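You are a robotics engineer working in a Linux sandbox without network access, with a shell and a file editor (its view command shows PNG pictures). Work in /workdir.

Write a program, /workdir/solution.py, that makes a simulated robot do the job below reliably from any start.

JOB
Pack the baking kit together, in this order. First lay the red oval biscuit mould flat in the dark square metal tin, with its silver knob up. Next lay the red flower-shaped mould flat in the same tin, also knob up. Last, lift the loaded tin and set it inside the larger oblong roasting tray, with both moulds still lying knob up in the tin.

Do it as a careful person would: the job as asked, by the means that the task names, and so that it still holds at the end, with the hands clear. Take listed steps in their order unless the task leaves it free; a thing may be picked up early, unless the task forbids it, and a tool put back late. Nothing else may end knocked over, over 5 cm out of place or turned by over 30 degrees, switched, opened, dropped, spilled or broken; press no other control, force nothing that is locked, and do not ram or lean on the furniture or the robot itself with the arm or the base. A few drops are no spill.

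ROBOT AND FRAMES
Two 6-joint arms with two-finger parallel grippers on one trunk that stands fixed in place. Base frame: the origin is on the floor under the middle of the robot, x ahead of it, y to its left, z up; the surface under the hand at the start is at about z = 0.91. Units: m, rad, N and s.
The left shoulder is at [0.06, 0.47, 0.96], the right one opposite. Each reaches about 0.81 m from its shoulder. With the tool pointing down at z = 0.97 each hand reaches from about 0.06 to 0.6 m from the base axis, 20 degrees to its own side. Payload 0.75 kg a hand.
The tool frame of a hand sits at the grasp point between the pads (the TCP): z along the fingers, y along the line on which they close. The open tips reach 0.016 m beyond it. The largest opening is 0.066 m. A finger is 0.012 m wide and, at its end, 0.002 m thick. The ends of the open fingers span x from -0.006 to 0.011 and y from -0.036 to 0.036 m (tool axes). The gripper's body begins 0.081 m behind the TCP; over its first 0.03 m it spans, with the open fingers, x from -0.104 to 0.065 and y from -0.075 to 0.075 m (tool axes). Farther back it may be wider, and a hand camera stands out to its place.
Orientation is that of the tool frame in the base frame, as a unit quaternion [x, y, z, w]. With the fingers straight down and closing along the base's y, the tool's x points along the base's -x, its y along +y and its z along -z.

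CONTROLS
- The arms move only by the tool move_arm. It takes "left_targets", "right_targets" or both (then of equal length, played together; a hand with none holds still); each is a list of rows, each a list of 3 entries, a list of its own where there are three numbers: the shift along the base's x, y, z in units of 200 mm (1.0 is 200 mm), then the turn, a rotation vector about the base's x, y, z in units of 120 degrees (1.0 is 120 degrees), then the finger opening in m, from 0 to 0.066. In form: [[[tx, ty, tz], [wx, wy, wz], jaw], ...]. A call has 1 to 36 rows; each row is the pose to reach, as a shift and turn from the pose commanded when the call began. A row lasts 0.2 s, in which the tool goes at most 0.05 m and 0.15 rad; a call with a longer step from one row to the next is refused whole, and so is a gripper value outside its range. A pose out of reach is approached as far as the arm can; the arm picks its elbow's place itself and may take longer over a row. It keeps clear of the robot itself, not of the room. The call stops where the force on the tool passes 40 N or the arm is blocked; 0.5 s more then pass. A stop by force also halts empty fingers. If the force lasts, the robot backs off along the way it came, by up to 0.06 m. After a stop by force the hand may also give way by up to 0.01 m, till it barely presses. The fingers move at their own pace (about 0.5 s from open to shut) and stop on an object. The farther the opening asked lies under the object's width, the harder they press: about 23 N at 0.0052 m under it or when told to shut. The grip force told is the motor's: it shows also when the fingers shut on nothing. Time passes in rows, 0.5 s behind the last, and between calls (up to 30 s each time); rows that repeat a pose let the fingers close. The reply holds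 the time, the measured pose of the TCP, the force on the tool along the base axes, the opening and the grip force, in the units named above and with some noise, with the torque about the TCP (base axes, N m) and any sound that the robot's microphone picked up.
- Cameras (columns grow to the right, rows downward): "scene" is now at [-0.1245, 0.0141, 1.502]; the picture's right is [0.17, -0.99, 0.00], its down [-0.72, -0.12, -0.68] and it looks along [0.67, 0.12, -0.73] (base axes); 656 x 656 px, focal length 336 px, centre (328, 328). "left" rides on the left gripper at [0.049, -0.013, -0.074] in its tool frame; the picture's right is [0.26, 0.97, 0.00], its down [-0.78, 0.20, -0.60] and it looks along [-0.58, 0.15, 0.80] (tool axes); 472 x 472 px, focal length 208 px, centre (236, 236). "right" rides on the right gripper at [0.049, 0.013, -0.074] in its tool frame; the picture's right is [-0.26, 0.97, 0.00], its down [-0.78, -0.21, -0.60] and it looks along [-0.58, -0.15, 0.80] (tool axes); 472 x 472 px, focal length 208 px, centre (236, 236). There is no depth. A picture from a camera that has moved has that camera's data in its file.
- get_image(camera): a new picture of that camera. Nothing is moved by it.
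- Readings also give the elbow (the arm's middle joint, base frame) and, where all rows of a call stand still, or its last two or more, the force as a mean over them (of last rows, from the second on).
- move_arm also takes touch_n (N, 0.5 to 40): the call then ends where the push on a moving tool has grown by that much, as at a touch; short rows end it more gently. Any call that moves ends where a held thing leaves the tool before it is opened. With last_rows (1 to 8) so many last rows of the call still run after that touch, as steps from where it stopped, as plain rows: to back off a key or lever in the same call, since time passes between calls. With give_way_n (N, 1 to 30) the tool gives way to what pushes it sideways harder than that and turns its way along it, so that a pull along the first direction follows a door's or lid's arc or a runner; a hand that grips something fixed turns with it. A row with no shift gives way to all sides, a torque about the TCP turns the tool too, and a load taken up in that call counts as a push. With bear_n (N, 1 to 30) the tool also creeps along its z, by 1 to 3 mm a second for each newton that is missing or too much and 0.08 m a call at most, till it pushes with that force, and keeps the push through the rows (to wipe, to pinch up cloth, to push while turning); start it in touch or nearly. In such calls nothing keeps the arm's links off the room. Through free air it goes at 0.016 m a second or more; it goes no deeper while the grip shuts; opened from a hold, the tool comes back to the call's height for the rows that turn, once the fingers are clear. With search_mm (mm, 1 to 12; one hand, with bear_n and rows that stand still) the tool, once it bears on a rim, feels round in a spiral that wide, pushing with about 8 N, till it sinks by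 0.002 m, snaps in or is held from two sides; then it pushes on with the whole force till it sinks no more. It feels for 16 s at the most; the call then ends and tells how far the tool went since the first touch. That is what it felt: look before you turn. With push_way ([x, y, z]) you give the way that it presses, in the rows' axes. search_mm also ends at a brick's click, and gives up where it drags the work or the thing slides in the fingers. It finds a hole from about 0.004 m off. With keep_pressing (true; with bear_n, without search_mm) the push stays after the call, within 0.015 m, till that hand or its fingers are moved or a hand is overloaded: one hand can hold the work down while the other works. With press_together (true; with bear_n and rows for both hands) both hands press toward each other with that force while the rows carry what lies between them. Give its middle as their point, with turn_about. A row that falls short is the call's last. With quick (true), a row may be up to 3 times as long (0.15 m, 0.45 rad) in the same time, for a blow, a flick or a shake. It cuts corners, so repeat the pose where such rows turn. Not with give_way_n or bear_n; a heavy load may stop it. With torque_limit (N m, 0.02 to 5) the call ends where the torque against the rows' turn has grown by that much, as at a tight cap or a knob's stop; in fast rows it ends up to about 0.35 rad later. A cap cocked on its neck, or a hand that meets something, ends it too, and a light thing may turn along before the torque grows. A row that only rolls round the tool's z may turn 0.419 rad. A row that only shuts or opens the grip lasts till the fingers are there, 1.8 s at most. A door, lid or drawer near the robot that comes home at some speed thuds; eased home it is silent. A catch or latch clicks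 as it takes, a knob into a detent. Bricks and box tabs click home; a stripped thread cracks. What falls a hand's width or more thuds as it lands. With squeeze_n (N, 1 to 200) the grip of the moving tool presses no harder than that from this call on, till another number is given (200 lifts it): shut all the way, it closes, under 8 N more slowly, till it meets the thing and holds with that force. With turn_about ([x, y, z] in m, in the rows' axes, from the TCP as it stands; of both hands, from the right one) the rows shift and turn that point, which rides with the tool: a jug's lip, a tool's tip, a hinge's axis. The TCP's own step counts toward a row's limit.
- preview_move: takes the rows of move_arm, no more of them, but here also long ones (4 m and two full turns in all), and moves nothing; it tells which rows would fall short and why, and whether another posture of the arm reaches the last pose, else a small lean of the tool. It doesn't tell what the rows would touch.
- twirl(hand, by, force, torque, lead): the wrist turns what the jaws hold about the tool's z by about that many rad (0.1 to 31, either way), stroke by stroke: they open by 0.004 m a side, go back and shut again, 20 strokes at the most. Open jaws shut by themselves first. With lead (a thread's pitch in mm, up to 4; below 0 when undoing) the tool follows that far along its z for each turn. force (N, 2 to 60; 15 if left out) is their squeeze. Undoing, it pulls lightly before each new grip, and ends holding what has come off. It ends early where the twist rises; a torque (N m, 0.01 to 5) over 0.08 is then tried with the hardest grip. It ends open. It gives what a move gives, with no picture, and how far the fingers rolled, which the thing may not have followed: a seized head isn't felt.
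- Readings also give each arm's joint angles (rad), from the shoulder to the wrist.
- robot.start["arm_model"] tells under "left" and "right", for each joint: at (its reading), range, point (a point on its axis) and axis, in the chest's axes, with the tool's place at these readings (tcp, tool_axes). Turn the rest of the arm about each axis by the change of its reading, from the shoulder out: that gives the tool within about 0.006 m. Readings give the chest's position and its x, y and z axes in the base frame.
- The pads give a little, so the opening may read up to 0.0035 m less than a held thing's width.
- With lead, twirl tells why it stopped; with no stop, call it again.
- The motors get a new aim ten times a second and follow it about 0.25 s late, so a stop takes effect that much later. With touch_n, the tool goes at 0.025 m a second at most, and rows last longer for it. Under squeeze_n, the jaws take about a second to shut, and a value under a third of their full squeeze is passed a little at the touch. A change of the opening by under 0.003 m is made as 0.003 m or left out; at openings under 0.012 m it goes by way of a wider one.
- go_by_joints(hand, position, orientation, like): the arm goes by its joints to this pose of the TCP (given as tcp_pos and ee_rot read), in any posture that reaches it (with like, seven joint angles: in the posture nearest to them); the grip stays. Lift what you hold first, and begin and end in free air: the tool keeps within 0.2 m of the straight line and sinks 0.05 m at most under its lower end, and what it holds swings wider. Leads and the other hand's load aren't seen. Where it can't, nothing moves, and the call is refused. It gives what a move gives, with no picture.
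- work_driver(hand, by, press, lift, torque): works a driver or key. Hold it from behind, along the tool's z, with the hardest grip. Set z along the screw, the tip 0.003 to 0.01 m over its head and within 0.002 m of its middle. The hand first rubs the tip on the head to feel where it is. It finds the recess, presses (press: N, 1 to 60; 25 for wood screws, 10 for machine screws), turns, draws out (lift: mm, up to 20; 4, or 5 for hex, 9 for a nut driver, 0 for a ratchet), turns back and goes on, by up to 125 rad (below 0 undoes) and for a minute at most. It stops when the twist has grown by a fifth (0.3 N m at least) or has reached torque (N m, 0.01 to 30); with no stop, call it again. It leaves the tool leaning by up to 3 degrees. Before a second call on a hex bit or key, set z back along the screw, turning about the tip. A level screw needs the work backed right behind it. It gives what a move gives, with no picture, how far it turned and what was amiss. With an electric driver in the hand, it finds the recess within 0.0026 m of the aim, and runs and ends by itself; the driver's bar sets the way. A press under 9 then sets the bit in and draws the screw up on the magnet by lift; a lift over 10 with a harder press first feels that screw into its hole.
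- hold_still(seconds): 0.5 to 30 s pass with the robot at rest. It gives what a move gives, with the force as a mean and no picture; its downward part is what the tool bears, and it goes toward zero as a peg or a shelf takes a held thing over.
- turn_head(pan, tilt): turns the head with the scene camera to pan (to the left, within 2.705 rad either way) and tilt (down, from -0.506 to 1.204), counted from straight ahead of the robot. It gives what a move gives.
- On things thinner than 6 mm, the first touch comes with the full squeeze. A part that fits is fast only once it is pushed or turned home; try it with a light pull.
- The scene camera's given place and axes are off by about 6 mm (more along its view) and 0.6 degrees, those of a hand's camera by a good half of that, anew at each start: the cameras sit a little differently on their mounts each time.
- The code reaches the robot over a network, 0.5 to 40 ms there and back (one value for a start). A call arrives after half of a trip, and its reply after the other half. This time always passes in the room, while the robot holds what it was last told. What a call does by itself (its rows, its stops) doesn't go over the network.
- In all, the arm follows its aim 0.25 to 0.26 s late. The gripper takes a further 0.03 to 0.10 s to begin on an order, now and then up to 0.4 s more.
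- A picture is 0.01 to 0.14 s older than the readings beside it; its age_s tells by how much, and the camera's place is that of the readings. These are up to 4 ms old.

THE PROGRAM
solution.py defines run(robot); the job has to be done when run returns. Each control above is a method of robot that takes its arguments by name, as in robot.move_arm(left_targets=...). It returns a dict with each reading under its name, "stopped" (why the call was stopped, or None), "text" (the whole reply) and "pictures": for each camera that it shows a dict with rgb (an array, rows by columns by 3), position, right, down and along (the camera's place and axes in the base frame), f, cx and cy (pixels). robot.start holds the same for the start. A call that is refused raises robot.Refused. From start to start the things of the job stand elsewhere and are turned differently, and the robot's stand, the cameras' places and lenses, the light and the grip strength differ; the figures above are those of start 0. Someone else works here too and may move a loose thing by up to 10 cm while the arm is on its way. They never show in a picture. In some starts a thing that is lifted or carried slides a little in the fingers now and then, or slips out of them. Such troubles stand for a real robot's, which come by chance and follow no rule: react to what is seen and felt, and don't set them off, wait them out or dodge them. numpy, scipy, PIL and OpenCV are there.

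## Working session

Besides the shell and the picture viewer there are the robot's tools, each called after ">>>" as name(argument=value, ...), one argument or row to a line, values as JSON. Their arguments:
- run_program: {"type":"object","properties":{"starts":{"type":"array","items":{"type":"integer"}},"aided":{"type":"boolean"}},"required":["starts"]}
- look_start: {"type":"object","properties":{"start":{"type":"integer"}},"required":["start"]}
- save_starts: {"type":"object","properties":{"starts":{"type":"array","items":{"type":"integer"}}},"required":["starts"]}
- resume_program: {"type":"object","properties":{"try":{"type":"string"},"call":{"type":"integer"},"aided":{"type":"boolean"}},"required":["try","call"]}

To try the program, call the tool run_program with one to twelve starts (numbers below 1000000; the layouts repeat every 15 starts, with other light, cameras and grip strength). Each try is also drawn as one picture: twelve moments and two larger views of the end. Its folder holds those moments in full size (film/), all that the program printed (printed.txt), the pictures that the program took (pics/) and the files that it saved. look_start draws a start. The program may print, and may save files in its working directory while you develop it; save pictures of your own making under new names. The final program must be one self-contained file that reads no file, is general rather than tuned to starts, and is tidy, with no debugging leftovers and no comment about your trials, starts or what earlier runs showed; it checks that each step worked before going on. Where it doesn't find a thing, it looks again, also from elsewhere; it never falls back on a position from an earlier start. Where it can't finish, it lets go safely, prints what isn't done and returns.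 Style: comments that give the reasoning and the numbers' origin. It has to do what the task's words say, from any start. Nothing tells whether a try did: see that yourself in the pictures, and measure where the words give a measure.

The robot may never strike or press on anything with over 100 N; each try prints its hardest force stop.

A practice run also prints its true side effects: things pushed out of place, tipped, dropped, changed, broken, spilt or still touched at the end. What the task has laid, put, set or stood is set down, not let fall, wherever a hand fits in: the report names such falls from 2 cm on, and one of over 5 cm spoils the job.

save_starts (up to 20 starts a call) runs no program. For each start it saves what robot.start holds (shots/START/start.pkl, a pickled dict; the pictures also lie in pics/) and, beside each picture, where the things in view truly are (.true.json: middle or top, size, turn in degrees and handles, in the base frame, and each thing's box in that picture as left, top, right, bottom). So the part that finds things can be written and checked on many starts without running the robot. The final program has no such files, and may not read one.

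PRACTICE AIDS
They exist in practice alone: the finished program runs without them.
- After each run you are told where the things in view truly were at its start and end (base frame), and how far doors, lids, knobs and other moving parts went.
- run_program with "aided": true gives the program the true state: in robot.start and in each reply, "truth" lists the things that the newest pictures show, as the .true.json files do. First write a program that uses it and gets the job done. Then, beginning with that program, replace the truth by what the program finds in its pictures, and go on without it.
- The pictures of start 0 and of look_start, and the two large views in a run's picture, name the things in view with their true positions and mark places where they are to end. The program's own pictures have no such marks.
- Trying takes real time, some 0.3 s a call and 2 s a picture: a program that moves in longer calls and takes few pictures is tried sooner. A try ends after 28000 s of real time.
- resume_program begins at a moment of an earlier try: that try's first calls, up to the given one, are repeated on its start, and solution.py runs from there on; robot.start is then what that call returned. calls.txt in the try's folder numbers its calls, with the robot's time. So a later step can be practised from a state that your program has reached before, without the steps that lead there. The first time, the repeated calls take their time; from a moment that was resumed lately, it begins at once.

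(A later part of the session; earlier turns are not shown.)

```bash
cd /workdir; cat dev/p1_head.py dev/p2_vision.py
```

```text
"""Pack the baking kit: oval mould, then flower mould, into the tin; then the tin into the tray.

The scene camera finds the things to about a centimetre. Before every grasp and every
set-down a hand camera measures them again, relative to the fingers, which cancels the errors
of the arm's readings and shows whether someone has moved them. After every step the hands
withdraw and a new survey decides what is to be done next, so a slip is simply made good.

Poses are 4 x 4 matrices in the base frame. A thing's own frame lies in the middle of its
underside, with z up. Units: m, rad, N.
"""
from collections import namedtuple
from contextlib import suppress
from itertools import permutations

import cv2
import numpy as np
from numpy.linalg import inv
from scipy.optimize import least_squares
from scipy.spatial.transform import Rotation

# ---------------------------------------------------------------------------------------------
# The things. Sizes are those of the kit itself; no position is assumed.
# ---------------------------------------------------------------------------------------------
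COUNTER = 0.91                                   # height of the work surface (task statement)
Pan = namedtuple("Pan", "name half height")      # half: half the outer length and width
TIN = Pan("tin", (0.100, 0.100), 0.040)
TRAY = Pan("tray", (0.160, 0.120), 0.050)
WALL, FLOOR, CORNER = 0.003, 0.004, 0.018        # both pans: wall, floor, corner radius
OVAL, FLOWER = "oval mould", "flower mould"
MOULD_RADIUS = 0.035                             # either plate fits into this circle
PLATE, KNOB_TOP, KNOB_RADIUS = 0.013, 0.030, 0.008

# ---------------------------------------------------------------------------------------------
# Geometry
# ---------------------------------------------------------------------------------------------
UP = np.array([0.0, 0.0, 1.0])


def turn(vector):
    return Rotation.from_rotvec(vector).as_matrix()


def turn_between(a, b):
    """Rotation vector, in base axes, that takes pose a's orientation to pose b's."""
    return Rotation.from_matrix(b[:3, :3] @ a[:3, :3].T).as_rotvec()


def pose(position, axes=np.eye(3)):
    matrix = np.eye(4)
    matrix[:3, :3], matrix[:3, 3] = axes, position
    return matrix


def flat(xy, yaw=0.0, z=COUNTER):
    return pose([xy[0], xy[1], z], turn(yaw * UP))


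def level(frame, height=0.0):
    """The same pose, but level and at a height over the counter."""
    return flat(frame[:2, 3], yaw_of(frame), COUNTER + height)


def shifted(frame, by):
    return pose(frame[:3, 3] + by, frame[:3, :3])


def turned(frame, vector, pivot):
    axes = turn(vector)
    return pose(pivot - axes @ pivot, axes) @ frame


def to_base(frame, points):
    return np.asarray(points) @ frame[:3, :3].T + frame[:3, 3]


def to_local(frame, points):
    return (np.asarray(points) - frame[:3, 3]) @ frame[:3, :3]


def yaw_of(frame):
    return np.arctan2(frame[1, 0] - frame[0, 1], frame[0, 0] + frame[1, 1])


def tilt_of(frame):
    return np.arccos(np.clip(frame[2, 2], -1, 1))


def apart(a, b):
    """Horizontal distance between two poses."""
    return np.linalg.norm(a[:2, 3] - b[:2, 3])


def wrap(angle, period=2 * np.pi):
    return (angle + period / 2) % period - period / 2


def unit(vectors):
    return vectors / (np.linalg.norm(vectors, axis=-1, keepdims=True) + 1e-12)


def outside(pan, frame, points):
    """How far points lie outside a pan's walls, seen along its z; negative within."""
    over = np.abs(to_local(frame, points)[..., :2]) - pan.half
    return np.linalg.norm(np.maximum(over, 0), axis=-1) + np.minimum(over.max(-1), 0)


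def walls(pan, count):
    """Points along the straight part of each wall's foot, their outward normals and wall index."""
    points, normals = [], []
    for k in range(4):
        normal = turn(k * np.pi / 2 * UP)[:, 0]
        run = np.linspace(-1, 1, count)[:, None] * (pan.half[1 - k % 2] - CORNER)
        points.append(normal * pan.half[k % 2] + run * np.cross(UP, normal))
        normals.append(np.tile(normal, (count, 1)))
    return np.concatenate(points), np.concatenate(normals), np.repeat(np.arange(4), count)


def box(xs, ys, zs):
    return np.array([[x, y, z] for x in xs for y in ys for z in zs], float)


def corners(pan, frame):
    """A pan's eight corners; every other one, from the first on, lies on its underside."""
    length, width = pan.half
    return to_base(frame, box((-length, length), (-width, width), (0, pan.height)))


def ahead(heading):
    return np.stack([np.cos(heading), np.sin(heading), 0 * heading], -1)


def plate_radius(kind, angle):
    """A mould's outline: an ellipse of 71 x 51 mm, or six petals of 67 mm from tip to tip."""
    if kind == OVAL:
        return 1 / np.hypot(np.cos(angle) / 0.0354, np.sin(angle) / 0.0255)
    return 0.0298 + 0.0035 * np.cos(6 * angle)


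# ---------------------------------------------------------------------------------------------
# Pictures
# ---------------------------------------------------------------------------------------------
class View:
    """A picture with its camera's pose, and a mask of what the robot's own parts hide."""

    def __init__(self, picture):
        axes = np.column_stack([picture[k] for k in ("right", "down", "along")])
        self.camera = pose(picture["position"], axes)
        self.f, self.centre = picture["f"], np.array([picture["cx"], picture["cy"]])
        rgb = np.asarray(picture["rgb"], np.float32)
        # Steps in a logarithm don't depend on exposure or colour cast. Green is stressed since
        # the counter is greener than the pans and fingers even where it is just as dark.
        # Taking off a blurred copy removes soft shadows and leaves the sharp edges.
        tone = np.log(rgb + 8) @ np.float32([-0.3, 1.6, -0.3])
        self.tone = cv2.GaussianBlur(tone, (0, 0), 0.8) - cv2.GaussianBlur(tone, (0, 0), 4)
        self.tray_tone = self.tone
        self.rgb = rgb * rgb[..., 1].mean() / rgb.mean((0, 1))            # without the colour cast
        # As a ratio, a mould's red is much the same in shade (0.6) and in glare (0.3 to 0.4).
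        redness = np.log((self.rgb[..., 0] + 20) / (self.rgb[..., 1] + 20))
        self.redness = cv2.GaussianBlur(redness, (0, 0), 0.5)
        self.free = np.ones(self.tone.shape, np.float32)

    @property
    def eye(self):
        return self.camera[:3, 3]

    def project(self, points):
        local = to_local(self.camera, points)
        return self.centre + self.f * local[..., :2] / np.maximum(local[..., 2:], 0.004)

    def rays(self, pixels):
        xy = (pixels - self.centre) / self.f
        return unit(np.concatenate([xy, np.ones_like(xy[..., :1])], -1) @ self.camera[:3, :3].T)

    def on_level(self, pixels, z):
        rays = self.rays(pixels)
        return self.eye + rays * (z - self.eye[2]) / np.minimum(rays[..., 2:], -1e-3)

    def along_sight(self, frame, rise):
        """A pose slid along the line of sight, which a picture tells least, till it has risen so."""
        ray = frame[:3, 3] - self.eye
        return shifted(frame, ray * rise / ray[2])

    def on_counter(self, frame):
        return level(self.along_sight(frame, COUNTER - frame[2, 3]))

    def hide(self, solid, margin):
        """Mask the convex hull of some points, widened by `margin` pixels."""
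        hull = cv2.convexHull(np.clip(self.project(solid), -9999, 9999).astype(np.int32))
        cv2.fillConvexPoly(self.free, hull, 0)
        cv2.polylines(self.free, [hull], True, 0, 2 * margin)


def sample(image, pixels):
    """Bilinear look-up, zero off the picture. Pixel centres lie at half-integers."""
    grid = np.clip(pixels - 0.5, -9, 9999).astype(np.float32).reshape(len(pixels), -1, 2)
    return cv2.remap(image, grid, None, cv2.INTER_LINEAR).reshape(pixels.shape[:-1])


# ---------------------------------------------------------------------------------------------
# Fitting known outlines (pans, fingers) to the edges in pictures
# ---------------------------------------------------------------------------------------------
# Edge points in a thing's frame. Seen along `tangent`, the brighter side is on the right.
Edges = namedtuple("Edges", "image point tangent weight side")
# evidence: how many points lie on a step; score: their share of those in sight; support: the
# same for each side, NaN if that is out of sight.
Fit = namedtuple("Fit", "pose evidence score support")
CLEAR_STEP = 0.12                                # a step in tone several times the grain
FOUND = 0.5                                      # least score: clear steps on half of the outline
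# Doubt in a pan's pose before a fit (x, y, z and the turns about them), from the stated errors
# of the scene camera and of an arm's readings.
SCENE_DOUBT = np.array([0.012, 0.012, 0.012, 0.02, 0.02, 0.04])
ARM_DOUBT = np.array([0.012, 0.012, 0.008, 0.04, 0.04, 0.05])


def edge_pixels(view, points, tangents):
    """Where edge points appear, and the picture direction towards their brighter side."""
    pixels = view.project(points)
    way = unit(view.project(points + 0.001 * tangents) - pixels)
    return pixels, np.stack([-way[..., 1], way[..., 0]], -1)


def edge_steps(view, tone, pixels, normals, reach):
    """The step in tone across each edge point, saturating at 1, and whether it is in sight."""
    bright, dark = pixels + reach * normals, pixels - reach * normals
    seen = sample(view.free, bright) * sample(view.free, dark) > 0.99
    return np.tanh((sample(tone, bright) - sample(tone, dark)) / CLEAR_STEP) * seen, seen


def snap(view, outlines, guess, pivot, spread, offset, reaches):
    """Pull an outline on to the strongest edges near it (robust Gauss-Newton steps).

    `offset` is a shift and a turn about `pivot` from the guess. `spread` is its expected size,
    which holds the directions that the picture leaves open.
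    """
    for reach in reaches:
        frame = shifted(turned(guess, offset[3:], pivot), offset[:3])
        rows, gaps, weights = [], [], []
        for edges in outlines:
            points = to_base(frame, edges.point)
            pixels, normals = edge_pixels(view, points, edges.tangent @ frame[:3, :3].T)
            run = np.arange(-reach, reach + 0.1, 0.2)
            line, across = pixels[:, None] + run[:, None] * normals[:, None], normals[:, None]
            rise = sample(edges.image, line + across) - sample(edges.image, line - across)
            rise *= sample(view.free, line + across) * sample(view.free, line - across) > 0.99
            best = np.argmax(rise * (1 - 0.3 * (run / (reach + 2)) ** 2), 1)
            slope = np.stack([((view.project(points + 1e-5 * axis) - pixels) * normals).sum(1) / 1e-5
                              for axis in np.eye(3)], 1)
            rows.append(np.hstack([slope, np.cross(points - pivot - offset[:3], slope)]))
            gaps.append(run[best])
            weights.append(edges.weight * np.clip(rise.max(1) / CLEAR_STEP, 0, 1) ** 2
                           * (best > 0) * (best < len(run) - 1) * (sample(view.free, pixels) > 0.99))
        rows, gaps, weights = map(np.concatenate, (rows, gaps, weights))
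        step = np.zeros(6)
        for _ in range(3):
            # Neighbouring points err together, so each counts only as a 2 px measurement.
            weight = weights / (1 + ((gaps - rows @ step) / (0.35 * reach)) ** 2) / 2 ** 2
            step = np.linalg.solve(rows.T @ (rows * weight[:, None]) + np.diag(spread ** -2.0),
                                   rows.T @ (weight * gaps) - offset / spread ** 2)
        offset = offset + step
    return offset


def fit_edges(view, outlines, guess, spread, pivot, reach):
    """The pose near `guess` in which some outlines agree best with the picture.

    Many poses drawn from `spread` are rated coarsely (to `reach` pixels); the best are refined.
    """
    spread = np.asarray(spread, float)
    offsets = np.random.default_rng(0).normal(0, spread, (2500, 6))
    turns, rating = turn(offsets[:, 3:]).transpose(0, 2, 1), 0
    for edges in outlines:
        points = (to_base(guess, edges.point) - pivot) @ turns + pivot + offsets[:, None, :3]
        pixels, normals = edge_pixels(view, points, edges.tangent @ guess[:3, :3].T @ turns)
        blurred = cv2.GaussianBlur(edges.image, (0, 0), reach / 3)
        rating = rating + edge_steps(view, blurred, pixels, normals, 0.6 * reach)[0] @ edges.weight
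    weight = np.concatenate([edges.weight for edges in outlines])
    side = np.concatenate([edges.side for edges in outlines])
    fits = []
    for offset in [np.zeros(6), *offsets[np.argsort(-rating)[:12]]]:
        offset = snap(view, outlines, guess, pivot, spread, offset, np.geomspace(reach, 2, 5))
        frame = shifted(turned(guess, offset[3:], pivot), offset[:3])
        steps, seen = np.hstack([
            edge_steps(view, edges.image, *edge_pixels(view, to_base(frame, edges.point),
                                                       edges.tangent @ frame[:3, :3].T), 1.5)
            for edges in outlines])
        found, shown = np.bincount(side, steps * weight), np.bincount(side, seen * weight)
        fits.append(Fit(frame, found.sum() - 0.5 * np.sum((offset / spread) ** 2),
                        found.sum() / max(shown.sum(), 1), found / np.where(shown >= 4, shown, np.nan)))
    return likeliest(fits)


def likeliest(fits):
    return max(fits, key=lambda fit: fit.evidence)


def pan_edges(pan, frame, view):
    """Each wall shows as a dark band between its rim and its foot.

    One border of the band is the pan's silhouette. The other lies against the pan's own floor,
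    is fainter and vanishes when the wall is seen edge on, so it counts for less.
    """
    foot, normal, side = walls(pan, 24)
    facing = ((to_local(frame, view.eye) - foot) * normal).sum(1, keepdims=True) > 0
    # Measured in close pictures: the rim's light line begins 1.2 mm in; the rounded foot shows
    # 3 mm in and up from outside, and 4 mm in and 11 mm up from inside.
    rim = foot + pan.height * UP - 0.0012 * normal
    silhouette = np.where(facing, foot + 0.003 * (UP - normal), rim)
    inner = np.where(facing, rim, foot + 0.011 * UP - 0.004 * normal)
    tangent = np.cross(UP, normal)
    pixels, across = edge_pixels(view, to_base(frame, silhouette), tangent @ frame[:3, :3].T)
    band = ((pixels - view.project(to_base(frame, inner))) * across).sum(1)
    weight = np.where(facing[:, 0], 0.5, 0.15) * np.clip(band / 2 - 1, 0, 1)
    return Edges(view.tray_tone if pan is TRAY else view.tone, np.vstack([silhouette, inner]),
                 np.vstack([tangent, -tangent]), np.r_[np.ones(len(foot)), weight], np.r_[side, side])


def plate_edges(kind, place, frame, view):
    """The border of the red of a mould that lies at `place` in a pan."""
    angle = np.radians(np.arange(0, 360, 10))
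    outline = to_base(place, plate_radius(kind, angle)[:, None] * ahead(angle))
    tangent = unit(np.roll(outline, -3, 0) - np.roll(outline, 3, 0))      # over a whole petal
    facing = ((to_local(frame, view.eye) - outline) * np.cross(tangent, UP)).sum(1, keepdims=True) > 0
    return Edges(view.redness, outline + np.where(facing, 0.001, PLATE) * UP, -tangent,
                 np.ones(len(angle)), np.full(len(angle), 4))


def fit_pan(view, pan, guess, spread, pivot=None, reach=4, load=None):
    """Fit a pan. Dark on dark it hardly shows, but its `load` (places of moulds by kind) does."""
    outlines = [pan_edges(pan, guess, view)]
    outlines += [plate_edges(kind, place, guess, view) for kind, place in (load or {}).items()]
    return fit_edges(view, outlines, guess, spread, guess[:3, 3] if pivot is None else pivot, reach)


def hide_tray(view, tray):
    """Mask the tray's rim and its near walls: three of its walls would pass for the tin's."""
    foot, normal, _ = walls(TRAY, 2)
    for ends, way in zip(foot.reshape(4, 2, 3), normal[::2]):
        facing = (to_local(tray, view.eye) - ends[0]) @ way > 0
        view.hide(to_base(tray, np.vstack([ends + TRAY.height * UP] + [ends] * int(facing))), 1)


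# One finger in the tool frame, y counted from its pad. The outline near the tip was
# triangulated from hand pictures at several openings; it agrees with the stated finger sizes.
FINGER_OUTLINE = np.array([[0.0142, 0.0144, -0.014], [0.0085, 0.0004, 0.016],
                           [-0.0016, 0.0001, 0.016], [-0.0121, 0.0030, -0.014]])
FINGER = np.vstack([FINGER_OUTLINE, box((-0.028, 0.021), (0.004, 0.046), (-0.042, -0.07))])
TIP = np.array([0.0035, 0.0, 0.016])             # middle of the edge on which the fingers meet


def finger(points, gap, sign):
    return (points + [0, gap / 2, 0]) * [1, sign, 1]


def finger_edges(view, gap):
    points, tangents, sides = [], [], []
    for sign in (1, -1):
        corners = finger(FINGER_OUTLINE, gap, sign)
        for a, b, count in zip(corners, corners[1:], (12, 6, 12)):
            points.append(np.linspace(a, b, count + 2)[1:-1])
            tangents.append(np.tile(sign * unit(b - a), (count, 1)))
            sides.append(np.full(count, len(sides)))
    sides = np.concatenate(sides)
    return Edges(view.tone, np.vstack(points), np.vstack(tangents), np.ones(len(sides)), sides)



# ---------------------------------------------------------------------------------------------
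# Finding the pans in the scene camera's picture
# ---------------------------------------------------------------------------------------------
CELL = 0.004                                     # about one of its pixels on the counter
GROUND = box(np.arange(250) * CELL, np.arange(-225, 225) * CELL, [COUNTER]).reshape(250, 450, 3)
MOVED = 0.14                                     # a thing may be moved by 10 cm; plus camera error


def in_workspace(points, near=None):
    """Whether points lie in the strip that the arms (0.81 m long) could work on, and near a pose."""
    x, y = points[..., 0], points[..., 1]
    close = near is None or np.hypot(x - near[0, 3], y - near[1, 3]) < MOVED
    return (x > 0.18) & (x < 0.82) & (np.abs(y) < 0.68) & close


class Overview(View):
    """A view that the counter mostly fills, so that the tray can be told from it by colour."""

    def __init__(self, picture):
        super().__init__(picture)
        # Glare makes the counter brighter but less green. With greenness counting 12 times as
        # much as brightness the two cancel, and all of the tray lies 0.65 or more below it.
        shade = np.log(cv2.GaussianBlur(self.rgb, (0, 0), 1.3) + 8) @ np.float32([-5.67, 12.34, -5.67])
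        usual = np.percentile(sample(shade, self.project(GROUND))[in_workspace(GROUND)], 60)
        self.like_tray = np.tanh((np.float32(usual) - 0.5 - shade) / 0.15)
        self.tray_tone = self.tone - np.float32(0.1) * self.like_tray

    def tray_footprint(self):
        """For each ground cell: could the tray stand there (1) or not (-1), or is it hidden (0)?"""
        return np.min([sample(self.like_tray * self.free, self.project(GROUND + z * UP))
                       for z in (0.003, TRAY.height)], 0)


def tray_pattern(frame, ground):
    """Weights of the ground cells under the tray, and of a band around it."""
    beyond = outside(TRAY, frame, ground)
    within, around = beyond < CELL / 2, (beyond > CELL) & (beyond < 0.022)
    return np.float32(within / within.sum()), np.float32(around / around.sum())


def scan_for_tray(footprint, near=None):
    """(match, pose) of the tray: the share of it that shows, less that of a like-coloured surround."""
    peaks = []
    for yaw in np.radians(np.arange(0, 180, 2)):
        within, around = tray_pattern(flat(GROUND[55, 55], yaw), GROUND[:111, :111])
        match = cv2.filter2D(footprint, -1, within) - cv2.filter2D(footprint.clip(0), -1, around)
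        if near is not None:                     # a lone corner fits either way round
            match -= 0.02 * abs(wrap(yaw - yaw_of(near), np.pi))
        i, j = np.unravel_index(np.argmax(np.where(in_workspace(GROUND, near), match, -1)), match.shape)
        peaks.append((match[i, j], flat(GROUND[i, j], yaw)))
    return max(peaks, key=lambda peak: peak[0])


def find_tray(view, last=None):
    """The tray's pose, or `last` itself unless another pose matches clearly better."""
    footprint, needed = view.tray_footprint(), 0.5          # the tin could make up just 0.5
    if last is not None:
        within, around = tray_pattern(last, GROUND)
        needed = np.sum(footprint * within - footprint.clip(0) * around) + 0.06   # a shift of 1 cm
    match, guess = scan_for_tray(footprint, last)
    return fit_pan(view, TRAY, guess, SCENE_DOUBT / 2, reach=3).pose if match > needed else last


def scan_for_tin(view, near=None):
    """The likeliest poses of the tin, whose floor shines in any shade while its walls are dark.

    The picture is redrawn from above, at the height of the rim and of the foot, for every 3
    degrees of yaw. Walls then run along rows and columns, where box filters add up their edges.
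    """
    axis, half, peaks = np.arange(-200, 200) * CELL, TIN.half[0], []
    grid = box(axis, axis, [0.0]).reshape(400, 400, 3)
    length = 2 * round((half - CORNER) / CELL) + 1
    for yaw in np.radians(np.arange(-45, 45, 3)) + (0 if near is None else yaw_of(near)):
        frame = flat(GROUND.mean((0, 1)), yaw)
        ground, eye = to_base(frame, grid), to_local(frame, view.eye)
        maps = [view.project(ground + z * UP) for z in (0.003, TIN.height)]
        tones = [np.where(sample(view.free, m) > 0.99, sample(view.tone, m), np.nan) for m in maps]
        sides = []
        for k in (0, 1):
            foot, rim = (np.nan_to_num(np.tanh((np.roll(t, -1, k) - np.roll(t, 1, k)) / CLEAR_STEP))
                         for t in tones)
            for sign in (1, -1):
                step = sign * np.where(sign * (eye[k] - grid[..., k]) > 0, foot, rim)
                step = cv2.blur(step, (1, length) if k else (length, 1))
                step = cv2.dilate(step, np.ones((3, 3)))       # a cell's play for camera error
                sides.append(np.roll(step, -sign * round(half / CELL), k))
        rating = cv2.blur((np.mean(sides, 0) + 0.5 * np.min(sides, 0)) * in_workspace(ground, near), (3, 3))
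        for _ in range(2):
            i, j = np.unravel_index(np.argmax(rating), rating.shape)
            peaks.append((rating[i, j], flat(ground[i, j], yaw)))
            cv2.circle(rating, (int(j), int(i)), 6, 0, -1)
    found = []
    for _, frame in sorted(peaks, key=lambda peak: -peak[0]):
        if all(apart(frame, other) > 0.02 or abs(wrap(yaw_of(frame) - yaw_of(other), np.pi / 2)) > 0.2
               for other in found):
            found.append(frame)
    return found[:5]


def find_tin(view, last=None, load=None):
    """The pose of the tin on the counter, or `last` itself unless it is seen over 12 mm from there."""
    fits = [] if last is None else [fit_pan(view, TIN, last, SCENE_DOUBT / 4, load=load)]
    if not fits or fits[0].score < 0.75:         # one side in four is missing
        fits += [fit_pan(view, TIN, guess, SCENE_DOUBT, load=load) for guess in scan_for_tin(view, last)]
    best = likeliest(fits)
    moved = last is None or apart(view.on_counter(best.pose), view.on_counter(last)) > 0.012
    return best.pose if best.score > FOUND and moved else last


def levelling(view, pans):
    """The likeliest correction of the scene camera's pose that puts these pans on the counter."""
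    feet = np.vstack([corners(pan, frame)[::2] for pan, frame in pans])
    rows = np.hstack([np.tile(UP, (len(feet), 1)), np.cross(feet - view.eye, UP)])
    # The feet are fitted to some 4 mm; the camera is stated to be off by 6 mm and 0.01 rad.
    stiffness = np.diag((0.004 / np.repeat([0.006, 0.01], 3)) ** 2)
    fix = np.linalg.solve(rows.T @ rows + stiffness, rows.T @ (COUNTER - feet[:, 2]))
    return shifted(turned(np.eye(4), fix[3:], view.eye), fix[:3])
```

```bash
cd /workdir; cat dev/p3_mould.py dev/p4_arm.py
```

```text
# ---------------------------------------------------------------------------------------------
# Finding the moulds
# ---------------------------------------------------------------------------------------------
# pose and misfit (mean distance of the seen border from the fitted one), for each kind of mould
Mould = namedtuple("Mould", "pose misfit knob_up")


def red_patches(view):
    """Two readings of the border (outer and round holes) of each plain red patch.

    A dim red fringe may be a plate's shaded side or its mirror image in a pan. Redness as a
    ratio takes the fringe in; as a difference it leaves it out.
    """
    red, green, blue = np.moveaxis(view.rgb, -1, 0)
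    difference = cv2.GaussianBlur(red - green, (0, 0), 0.5)
    pink = cv2.GaussianBlur(np.log((blue + 20) / (green + 20)) - 0.4 * view.redness, (0, 0), 1) > 0
    count, labels, stats, _ = cv2.connectedComponentsWithStats(np.uint8((view.redness > 0.18) & ~pink))
    for k in range(1, count):
        if stats[k, cv2.CC_STAT_AREA] >= 20:
            patch = labels == k
            if abs(np.median((blue - green)[patch])) < 0.28 * np.median(difference[patch]):   # not orange
                yield [trace(image, patch) for image in (view.redness, difference)]


def single_patches(view):
    """The same, but a patch as long as two moulds that touch (0.11 or more) is cut in two."""
    for borders in red_patches(view):
        grounds = [view.on_level(border, COUNTER + PLATE) for border in borders]
        along = np.linalg.eigh(np.cov(grounds[0].T))[1][:, -1]
        low, high = np.percentile(grounds[0] @ along, [0, 100])
        yield borders
        for sign in (1, -1) if 0.105 < high - low < 0.2 else ():
            yield [border[sign * (ground @ along - (low + high) / 2) > 0.003]
                   for border, ground in zip(borders, grounds)]


def trace(image, patch):
    """The line round a patch where an image falls to half, found on a threefold enlargement."""
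    near = cv2.dilate(patch.astype(np.uint8), np.ones((7, 7), np.uint8))
    left, top, width, height = cv2.boundingRect(near)
    large = cv2.resize((image * near)[top:top + height, left:left + width], None, fx=3, fy=3)
    lines, _ = cv2.findContours((large > 0.5 * np.median(image[patch])).astype(np.uint8),
                                cv2.RETR_LIST, cv2.CHAIN_APPROX_NONE)
    return (np.vstack(lines)[:, 0] + 0.5) / 3 + [left, top]


def border_misses(kind, frame, eye, rays):
    """By how much sight rays miss the border of the red: the plate's outline less the knob's."""
    start, ways = to_local(frame, eye), rays @ frame[:3, :3]
    slant = ways[:, :2] / np.minimum(ways[:, 2:], -0.05)

    def crossings(low, high):
        return start[:2] + (np.linspace(low, high, 9)[:, None, None] - start[2]) * slant

    x, y = np.moveaxis(crossings(0.001, PLATE), -1, 0)
    knob = np.linalg.norm(crossings(PLATE, KNOB_TOP), axis=-1).min(0) - KNOB_RADIUS
    return np.maximum((np.hypot(x, y) - plate_radius(kind, np.arctan2(y, x))).min(0), -knob)


def fit_mould(view, border, guess, spread):
    """Fit both kinds of mould to a border. Gives the pose and the misfit of each kind."""
    rays = view.rays(border[::max(1, len(border) // 90)])
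    grain = max(0.0005, 0.5 * np.linalg.norm(guess[:3, 3] - view.eye) / view.f)   # half a pixel

    def placed(x):
        return pose(guess[:3, 3] + x[:3], turn([x[3], x[4], 0]) @ guess[:3, :3] @ turn(x[5] * UP))

    def residuals(x, kind):
        misses = border_misses(kind, placed(x), view.eye, rays) / grain
        return np.r_[0.5 * np.sign(misses) * np.sqrt(np.log1p(misses ** 2)), x[2:5] / spread]

    misfit, poses = {}, {}
    for kind, yaws in ((OVAL, (0, 1.05, 2.1)), (FLOWER, (0, 0.35, 0.7))):
        best = min((least_squares(residuals, [0, 0, 0, 0, 0, yaw], args=(kind,), max_nfev=30,
                                  x_scale=[0.005] * 3 + [0.1] * 3, ftol=1e-3) for yaw in yaws),
                   key=lambda result: result.cost)
        poses[kind] = placed(best.x)
        misses = np.abs(border_misses(kind, poses[kind], view.eye, rays))
        misfit[kind] = np.minimum(misses, 0.005).mean()
    return poses, misfit


def find_moulds(view, pans, spread):
    """All red patches on the counter that have a mould's size.

    `pans` lists (pan, pose) whose walls may hide a part of them. `spread` is the doubt in a
    mould's height and its two tilts.
    """
    inside_picture = cv2.erode(view.free, np.ones((5, 5)), borderValue=0)
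    moulds = []
    for borders in single_patches(view):
        fits = []
        for border in borders:
            ground = view.on_level(border, COUNTER + PLATE)
            middle = (ground.min(0) + ground.max(0)) / 2
            own = sample(inside_picture, border) > 0.99
            for pan, frame in pans:              # a border along a rim is the rim's, not its own
                rim = view.on_level(border, frame[2, 3] + pan.height)
                own &= np.abs(outside(pan, frame, rim)) > 0.005
            if in_workspace(middle) and 0.03 < np.ptp(ground, axis=0).max() < 0.16 and own.mean() > 0.5:
                fits.append(fit_mould(view, border[own], pose(middle - PLATE * UP), spread))
        if not fits:
            continue
        poses, misfit = min(fits, key=lambda fit: min(fit[1].values()))
        # The knob stands before the red plate and is not red itself.
        knob = view.project(to_base(poses[min(misfit, key=misfit.get)], [[0, 0, KNOB_TOP - 0.006]]))
        knob_up = sample(view.redness, knob)[0] < np.median(sample(view.redness, border))
        moulds.append(Mould(poses, misfit, knob_up))
    return moulds


# ---------------------------------------------------------------------------------------------
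# The arms
# ---------------------------------------------------------------------------------------------
UPPER_ARM, FOREARM, HAND = 0.306, 0.300, 0.200   # link lengths of the robot's arm model
REACH = 0.595                                    # shoulder to wrist, 11 mm short of stretched
OPEN = 0.066
# The rest of the hand, in the tool frame: finger rail, camera, and the bracket on its back.
RAIL = box((-0.025, 0.040), (-0.075, 0.075), (-0.081, -0.111))
CAMERA = np.vstack([box([0.057], (-0.025, 0.025), [-0.067]), box([0.066], (-0.025, 0.025), [-0.082])])
BRACKET = box((-0.104, 0.0), (-0.03, 0.03), (-0.081, -0.14))


class Setback(Exception):
    """A step went otherwise than planned; look again before going on."""


def tool_axes(heading, lean):
    """Fingers down, camera looking along `heading`, finger tips swung that way by `lean`."""
    return turn(heading * UP) @ turn([0, -lean, 0]) @ np.diag([-1.0, 1.0, -1.0])


def heading_of(tool):
    return np.arctan2(-tool[0, 1], tool[1, 1])


def tips_at(point, axes):
    return pose(point - axes @ TIP, axes)


class Arm:
    def __init__(self, robot, name, readings):
        self.robot, self.name, self.readings = robot, name, readings
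        self.shoulder = np.add(readings["chest position"], robot.start["arm_model"][name]["point"][1])
        self.side = np.sign(self.shoulder[1])
        self.jaw = OPEN
        self.mount = None                        # the camera's error on its mount, once measured
        self.skew = np.eye(4)                    # how the tool is truly turned from its reading
        self.offset = np.zeros(3)                # and shifted
        self.support = None                      # tool pose at which the held thing last stood

    @property
    def reading(self):
        return pose(self.readings[self.name + "_tcp_pos"],
                    Rotation.from_quat(self.readings[self.name + "_ee_rot"]).as_matrix())

    @property
    def tool(self):
        return shifted(self.reading @ self.skew, self.offset)

    @property
    def gap(self):
        return self.readings[self.name + "_finger_gap"]

    def bearing(self, point):
        return np.arctan2(point[1] - self.shoulder[1], point[0] - self.shoulder[0])

    def wrist(self, tool):
        return to_base(tool @ self.skew.T, [0, 0, -HAND]) - self.offset

    def swivel(self, tool):
        """How far the hand is turned about the vertical from the way that the arm points."""
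        return wrap(heading_of(tool) - self.bearing(self.wrist(tool)))

    def stretch(self, tool):
        """Distance from shoulder to wrist for a tool pose; infinite if the wrist can't do it."""
        x, y, z = self.wrist(tool) - self.shoulder
        out = np.hypot(x, y)
        length = np.hypot(out, z)
        if out < 0.12 or length > UPPER_ARM + FOREARM or abs(self.swivel(tool)) > 2.2:
            return np.inf
        rise = np.arctan2(z, out) - np.arccos((length ** 2 + FOREARM ** 2 - UPPER_ARM ** 2)
                                              / (2 * length * FOREARM))
        forearm = np.array([x / out * np.cos(rise), y / out * np.cos(rise), np.sin(rise)])
        # The wrist is singular when straight and has its stop at 2.2 rad.
        return length if 0.2 < np.arccos(forearm @ tool[:3, 2]) < 2.08 else np.inf

    def within_reach(self, tool):
        """The pose, drawn in towards the shoulder as far as needed (for poses in free air)."""
        wrist = self.wrist(tool) - self.shoulder
        excess = np.hypot(*wrist[:2]) - np.sqrt((REACH - 0.005) ** 2 - wrist[2] ** 2)
        return shifted(tool, -max(excess, 0) * unit(wrist * [1, 1, 0]))

    def send(self, rows):
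        reply = self.robot.move_arm(**{self.name + "_targets": rows})
        self.readings.update(reply)
        if reply["stopped"]:
            raise Setback(f"the {self.name} arm stopped: {reply['stopped']}")

    def way(self, start, goal, share):
        """A pose on the straight way between two; it turns the way that the wrist can follow."""
        yaw = heading_of(goal) - heading_of(start)
        swing = self.swivel(goal) - self.swivel(start)
        yaw = swing + wrap(yaw - swing)
        rest = turn_between(start, turned(goal, -yaw * UP, goal[:3, 3]))
        return pose(start[:3, 3] + share * (goal[:3, 3] - start[:3, 3]),
                    turn(share * yaw * UP) @ turn(share * rest) @ start[:3, :3])

    def move(self, goal, speed=0.15):
        """Go to a tool pose with a soft start and end, at a mean speed in m/s (0.15 at most).

        The rows are counted from the measured pose, so each call also makes up for what the
        soft joints lagged behind in the one before.
        """
        start = self.tool
        middle = self.way(start, goal, 0.5)
        angle = 2 * np.linalg.norm(turn_between(start, middle))
        # The eased rows peak at 1.5 times their mean step, and must stay under 0.05 m, 0.15 rad.
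        count = int(max(np.linalg.norm(goal[:3, 3] - start[:3, 3]) / (0.2 * speed),
                        angle / min(0.09, speed), 1)) + 1
        if count > 36 or angle > 2.5:
            self.move(middle, speed)
            self.move(goal, speed)
            return
        rows = []
        for t in np.arange(1, count + 1) / count:
            step = self.way(start, goal, t * t * (3 - 2 * t))
            rows.append([((step[:3, 3] - start[:3, 3]) / 0.2).tolist(),
                         (turn_between(start, step) / np.radians(120)).tolist(), self.jaw])
        self.send(rows)

    def move_exactly(self, goal, speed=0.05, within=0.002):
        """Move, then work off what friction has left (a turn of 1 degree counts as 1.7 mm)."""
        lags = []
        for _ in range(5):
            self.move(goal, speed)
            lags.append([(self.tool - goal)[:3, 3], turn_between(goal, self.tool)])
            miss, twist = np.linalg.norm(lags[-1], axis=1)
            if max(miss, 0.1 * twist) < within:
                break
        if miss > within + 0.008:
            # Something is in the way. Take the corrections back, or the hand would leap once free.
            shift, twist = np.sum(lags[:-1], 0)
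            self.move(shifted(turned(self.tool, twist, self.tool[:3, 3]), shift), speed)
            raise Setback(f"the {self.name} hand stays {1000 * miss:.0f} mm off its aim")

    def set_jaw(self, opening):
        self.jaw = opening
        self.send([[[0, 0, 0], [0, 0, 0], opening]] * 4)    # the jaws may begin 0.5 s late

    def grip(self, tool, width, what):
        """Come down to a pose and shut the fingers on something of a known width."""
        self.move(shifted(tool, 0.01 * UP), 0.05)           # friction may let it go 10 mm too far
        self.move_exactly(tool)
        self.support = tool
        self.set_jaw(0.0)
        if not max(width - 0.005, 0.001) < self.gap < width + 0.005:      # the pads give 3.5 mm
            raise Setback(f"the fingers missed {what}")

    def set_down(self, tool, opening):
        """Lower the held thing to where it stands, let go and rise.

        Going on for 8 mm covers the doubt in the height; the soft joints make some 8 N of it.
        """
        self.support = tool
        self.move_exactly(shifted(tool, 0.012 * UP), within=0.004)
        self.move(shifted(tool, -0.008 * UP), 0.03)
        self.set_jaw(opening)
        self.rise()

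    def let_go(self):
        """Put back whatever is still in the hand, going over any rim on the way."""
        if self.jaw == 0 and self.gap > 0.001:
            with suppress(Setback):
                if apart(self.tool, self.support) > 0.02:
                    self.rise(self.support[2, 3] + TRAY.height + 0.02)
                    self.move(self.within_reach(shifted(self.support, (TRAY.height + 0.02) * UP)), 0.08)
                self.set_down(self.support, self.gap + 0.02)
        if self.jaw == 0:
            self.set_jaw(min(self.gap + 0.025, OPEN))

    def rise(self, height=COUNTER + 0.11):
        """Go straight up; by default till the finger tips are 4 cm over the highest rim."""
        if self.tool[2, 3] < height - 0.005:
            goal = shifted(self.tool, (height - self.tool[2, 3]) * UP)
            self.move_exactly(self.within_reach(goal), 0.08, 0.006)

    def park(self):
        """Rise clear, then rest beside the shoulder, out of the scene camera's way."""
        rest = pose(self.shoulder + [0.20, 0.12 * self.side, 0.16], tool_axes(0, 0))
        self.rise()
        self.skew, self.offset = np.eye(4), np.zeros(3)     # they hold only near their posture
        if apart(self.tool, rest) > 0.03:
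            self.move(rest)

    def hover(self, point, heading):
        """Go to where the camera sees a whole pan around a point; lean if that is far away."""
        self.jaw = OPEN
        if self.mount is None:
            self.measure_mount()
        upright = pose(point - 0.04 * ahead(heading) + 0.18 * UP, tool_axes(heading, 0))
        for tilt in np.arange(0, 0.7, 0.05):
            tool = turned(upright, tilt * np.cross(ahead(self.bearing(point)), UP), point)
            if np.linalg.norm(self.wrist(tool) - self.shoulder) < REACH - 0.015:
                break
        self.move(self.within_reach(tool))

    def picture(self):
        """The hand camera's view in the tool frame."""
        view = View(self.robot.get_image(camera=self.name)["pictures"][self.name])
        view.camera = inv(self.reading) @ view.camera
        return view

    def measure_mount(self):
        """Find the camera's error on its mount (up to 8 mm) from where it sees the fingers.

        A finger's edge vanishes before a background of its own shade, so the hand turns
        to other backgrounds until the whole outline has shown.
        """
        fits = []
        for heading in (0.0, 0.5, -0.6, 1.0):
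            self.move(pose(self.tool[:3, 3], tool_axes(heading * self.side, 0)))
            view = self.picture()
            fits.append(fit_edges(view, [finger_edges(view, self.gap)], np.eye(4),
                                  [0.004] * 3 + [0.005] * 3, view.eye, 6))
            if fits[-1].support.min() > 0.8:
                break
        self.mount = inv(max(fits, key=lambda fit: fit.support.min()).pose)

    def look(self):
        """The hand camera's view. What is found in it is right relative to the tool's reading."""
        view, tool = self.picture(), self.tool
        view.camera = tool @ self.mount @ view.camera
        for sign in (1, -1):
            view.hide(to_base(tool, finger(FINGER, self.gap, sign)), 3)
        return view

    def true_up(self, view, seen, known):
        """Correct the readings, and the view, such that a thing is seen where it is known to be."""
        fix = known @ inv(seen)
        tool, view.camera = fix @ self.tool, fix @ view.camera
        self.offset = tool[:3, 3] - self.reading[:3, 3]
        self.skew = inv(self.reading) @ shifted(tool, -self.offset)

    def hide_in(self, view):
        """Mask this arm in another camera's view."""
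        tool, elbow = self.tool, np.array(self.readings[self.name + "_elbow"])
        for part in (RAIL, BRACKET, CAMERA, finger(FINGER, self.gap, 1), finger(FINGER, self.gap, -1)):
            view.hide(to_base(tool, part), 7)
        joints = [self.shoulder, elbow, *to_base(tool, [[0, 0, -HAND], [0, 0, -0.13]])]
        thickness = box(*[(-0.03, 0.03)] * 3)
        for a, b in zip(joints, joints[1:]):
            view.hide(np.vstack([a + thickness, b + thickness]), 7)
```

```bash
cd /workdir; cat dev/p5_plan.py
```

```text
# ---------------------------------------------------------------------------------------------
# Planning: which hand, which grip, and where to
# ---------------------------------------------------------------------------------------------
KNOB_JAW, WALL_JAW = 0.044, 0.030                # openings that leave 14 mm on either side
TIN_LIFT = TRAY.height + 0.022                   # clears the tray's rim even if the tin sags
FACE_SLOPE = 0.10                                # the fingers' inner faces part by this angle
Hold = namedtuple("Hold", "arm wall grip")       # grip: tool pose in the tin's frame
Leg = namedtuple("Leg", "hold goal")


def hand_points(gap):
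    """Points along those edges of the hand that come lowest."""
    pairs = [(CAMERA[0], CAMERA[1]), (CAMERA[2], CAMERA[3]), (RAIL[4], RAIL[6]),
             (RAIL[0], RAIL[4]), (RAIL[2], RAIL[6])]
    for sign in (1, -1):
        for x in (-0.022, 0.020):
            pairs.append(finger(np.array([TIP, [x, 0.030, -0.042]]), gap, sign))
    return np.vstack([np.linspace(a, b, 9) for a, b in pairs])


def hand_is_clear(tool, gap, pans):
    """Whether the hand keeps 12 mm beside or 6 mm above the walls of these (pan, pose)."""
    points = to_base(tool, hand_points(gap))
    return not any(np.any((np.abs(outside(pan, frame, points)) < 0.012)
                          & (to_local(frame, points)[:, 2] < pan.height + 0.006))
                   for pan, frame in pans)


def effort(arm, tool, lift=0.0):
    """Cost of working at a pose and `lift` above it. It climbs over the last 4 cm of reach."""
    stretch = max(arm.stretch(tool), arm.stretch(shifted(tool, lift * UP)))
    if stretch > REACH:
        return np.inf
    return 3 * max(0.0, 1 - (REACH - stretch) / 0.04) ** 2 + 0.15 * arm.swivel(tool) ** 2


def knob_grip(mould, heading, lean):
    """Tool pose with the finger tips on a mould's knob, 7 mm over its plate.

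    A knob that is ahead of the tips would be squeezed out, one that is behind them is still
    between the leaning fingers, so the tips go a little past its axis.
    """
    swing = unit(np.cross(UP, mould[:3, 2])) * tilt_of(mould)
    past = 0.005 * np.sin(lean) * ahead(heading)
    return tips_at(to_base(mould, (PLATE + 0.007) * UP) + past, turn(swing) @ tool_axes(heading, lean))


def best_knob_grip(arm, mould, lean, pans):
    """(cost, heading) of the best way to have this hand on a mould's knob at this lean."""
    options = [(np.inf, 0.0)]
    for swivel in (0, 0.35, -0.35, 0.7, -0.7, 1.1, -1.1, 1.5, -1.5):
        heading = arm.bearing(mould[:3, 3]) + swivel
        tool = knob_grip(mould, heading, lean)
        cost = effort(arm, tool, 0.025)
        if cost < np.inf and hand_is_clear(tool, KNOB_JAW, pans):
            options.append((cost, heading))
    return min(options)


def best_place(arm, lean, origin, goals, pans):
    """(cost, goal, tool pose) of the best of the goals for a mould that is held at this lean."""
    options = [(np.inf, None, None)]
    for goal in goals:
        cost, heading = best_knob_grip(arm, goal, lean, pans)
        options.append((cost + 2 * apart(origin, goal), goal, knob_grip(goal, heading, lean)))
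    return min(options, key=lambda option: option[0])


def plan_mould(arms, mould, goals, pans):
    """The best (arm, heading, lean) to take a mould to one of the goals, or None.

    At a lean of 0.55 the hand hardly reaches past the mould into what stands behind it, while
    the camera still clears the rims. More lean gives more reach; at 1.05 the camera is only
    15 mm over the counter.
    """
    best, least = None, np.inf
    for arm in arms:
        for lean in (0.55, 0.4, 0.65, 0.25, 0.75, 0.85, 0.95, 1.05):
            cost, heading = best_knob_grip(arm, mould, lean, pans)
            cost += 6 * abs(lean - 0.55)
            if cost < least:
                cost += best_place(arm, lean, mould, goals, pans)[0]
            if cost < least:
                best, least = (arm, heading, lean), cost
    return best


def places_in_tin(tin, other):
    """The roomiest places for a mould in the tin, given the other mould if that is in it.

    Two moulds on a diagonal, 36 mm off the middle either way, have 26 mm to spare all round,
    and keep the tin balanced.
    """
    if other is None:
        spots = box((-0.036, 0.036), (-0.036, 0.036), [FLOOR])
    else:
        spots = box(np.linspace(-0.054, 0.054, 19), np.linspace(-0.054, 0.054, 19), [FLOOR])
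        room = np.minimum(TIN.half[0] - WALL - np.abs(spots[:, :2]).max(1) - MOULD_RADIUS,
                          np.linalg.norm((spots - to_local(tin, other[:3, 3]))[:, :2], axis=1)
                          - 2 * MOULD_RADIUS)
        spots = spots[[np.argmax(room)]]
    return [tin @ pose(spot) for spot in spots]


def places_on_counter(arms, mould, other, pans):
    """Free places between a mould and the tin that the hand nearer to the tin reaches with ease."""
    tin = dict(pans)[TIN]
    shoulder = nearer(arms, tin[:3, 3]).shoulder
    spots = box(*np.linspace(mould[:2, 3], tin[:2, 3], 12).T, [COUNTER])
    room = np.min([np.linalg.norm(spots - other[:3, 3], axis=1) - MOULD_RADIUS,
                   *(outside(pan, frame, spots) for pan, frame in pans)], 0) - MOULD_RADIUS
    within = np.linalg.norm(spots - shoulder, axis=1) < REACH + HAND * np.sin(0.65)
    return [pose(spot) for spot in spots[(room > 0.03) & within]]


def nearer(arms, point):
    return min(arms, key=lambda arm: np.linalg.norm(arm.shoulder - point))


def wall_grip(wall, way, lean):
    """Tool pose, in the tin's frame, that pinches the middle of a wall and looks along it.

    The tin's weight is borne between the finger tips and the rim, so the tips go down to
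    just over its rounded foot. The hand tilts outward till the inner finger lies flat on the
    wall; else the tin would sag by that angle.
    """
    axes = turn([0, FACE_SLOPE, 0]) @ tool_axes(way * np.pi / 2, lean)
    return flat([0, 0], wall * np.pi / 2, 0) @ tips_at([TIN.half[0] - WALL / 2, 0, 0.013], axes)


# Beyond a lean of 0.52 the hand's camera would come down on the rims.
WALL_GRIPS = [(wall, wall_grip(wall, way, lean))
              for wall in range(4) for way in (1, -1) for lean in (0.1, 0.25, 0.4, 0.52)]


def leaning(grip):
    """Cost of a grip's lean: upright fingers hold a wall best."""
    return np.arccos(-grip[2, 2]) ** 2


def holds_on_tin(arms, tin, tray, moulds):
    """All (cost, hold) by which the tin can be lifted from where it lies."""
    holds = []
    for arm in arms:
        for wall, grip in WALL_GRIPS:
            tool = tin @ grip
            cost = effort(arm, tool, COUNTER + TIN_LIFT - tin[2, 3]) + leaning(grip)
            if cost < np.inf and hand_is_clear(tool, WALL_JAW, [(TRAY, tray)]):
                if all(apart(mould, tool) > MOULD_RADIUS + WALL_JAW / 2 for mould in moulds):
                    holds.append((cost, Hold(arm, wall, grip)))
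    return holds


def seats_in_tray(arms, tray):
    """All (cost, leg) that end with the tin standing in the tray.

    There are just 17 mm beside the tin, but 57 mm before and behind it. So the gripped wall has
    to face one of the tray's ends; the outer finger takes up 35 mm there.
    """
    seats = []
    for arm in arms:
        for wall, grip in WALL_GRIPS:
            for end in (0, np.pi):
                for towards, extra in ((-0.015, 0.0), (0.0, 0.2), (0.01, 0.6)):
                    seat = tray @ flat([0, 0], end, FLOOR) @ flat([towards, 0], -wall * np.pi / 2, 0)
                    cost = effort(arm, seat @ grip, TIN_LIFT - FLOOR) + leaning(grip) + extra
                    if cost < np.inf:
                        seats.append((cost, Leg(Hold(arm, wall, grip), seat)))
    return seats


def plan_tin(arms, holds, tin, tray):
    """The legs of the tin's way into the tray, beginning with one of the (cost, hold).

    With the fingers down an arm reaches only some 0.6 m. If that isn't enough for both ends of
    the way, the tin is passed in mid air to the other hand, which takes the opposite wall.
    """
    def turning(hold, start, end):
        return 0.3 * abs(hold.arm.swivel(end @ hold.grip) - hold.arm.swivel(start @ hold.grip))

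    def passing(hold, end):
        """Cost of each meeting for one hand, which has to stay on its own side of the tin."""
        return np.array([effort(hold.arm, meeting @ hold.grip, 0.04) + turning(hold, meeting, end)
                         if hold.arm.side * (meeting @ hold.grip - meeting)[1, 3] > 0.03 else np.inf
                         for meeting in meetings])

    meetings = [flat([x, y], yaw, COUNTER + TIN_LIFT) for x in (0.30, 0.36) for y in (-0.06, 0, 0.06)
                for yaw in np.radians(np.arange(0, 360, 15))]
    seats = [(cost, leg, passing(*leg)) for cost, leg in seats_in_tray(arms, tray)]
    options = []
    for lift_cost, hold in holds:
        giving = passing(hold, tin)
        for seat_cost, last, taking in seats:
            if last.hold.arm is hold.arm and last.hold.grip is hold.grip:
                options.append((lift_cost + seat_cost + turning(hold, tin, last.goal), [last]))
            elif last.hold.arm is not hold.arm and abs(last.hold.wall - hold.wall) == 2:
                k = np.argmin(giving + taking)
                options.append((lift_cost + seat_cost + giving[k] + taking[k] + 1.0,
                                [Leg(hold, meetings[k]), last]))
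    cost, legs = min(options, key=lambda option: option[0], default=(np.inf, None))
    if cost == np.inf:
        raise Setback("no hand can bring the tin into the tray from where it is")
    return legs
```

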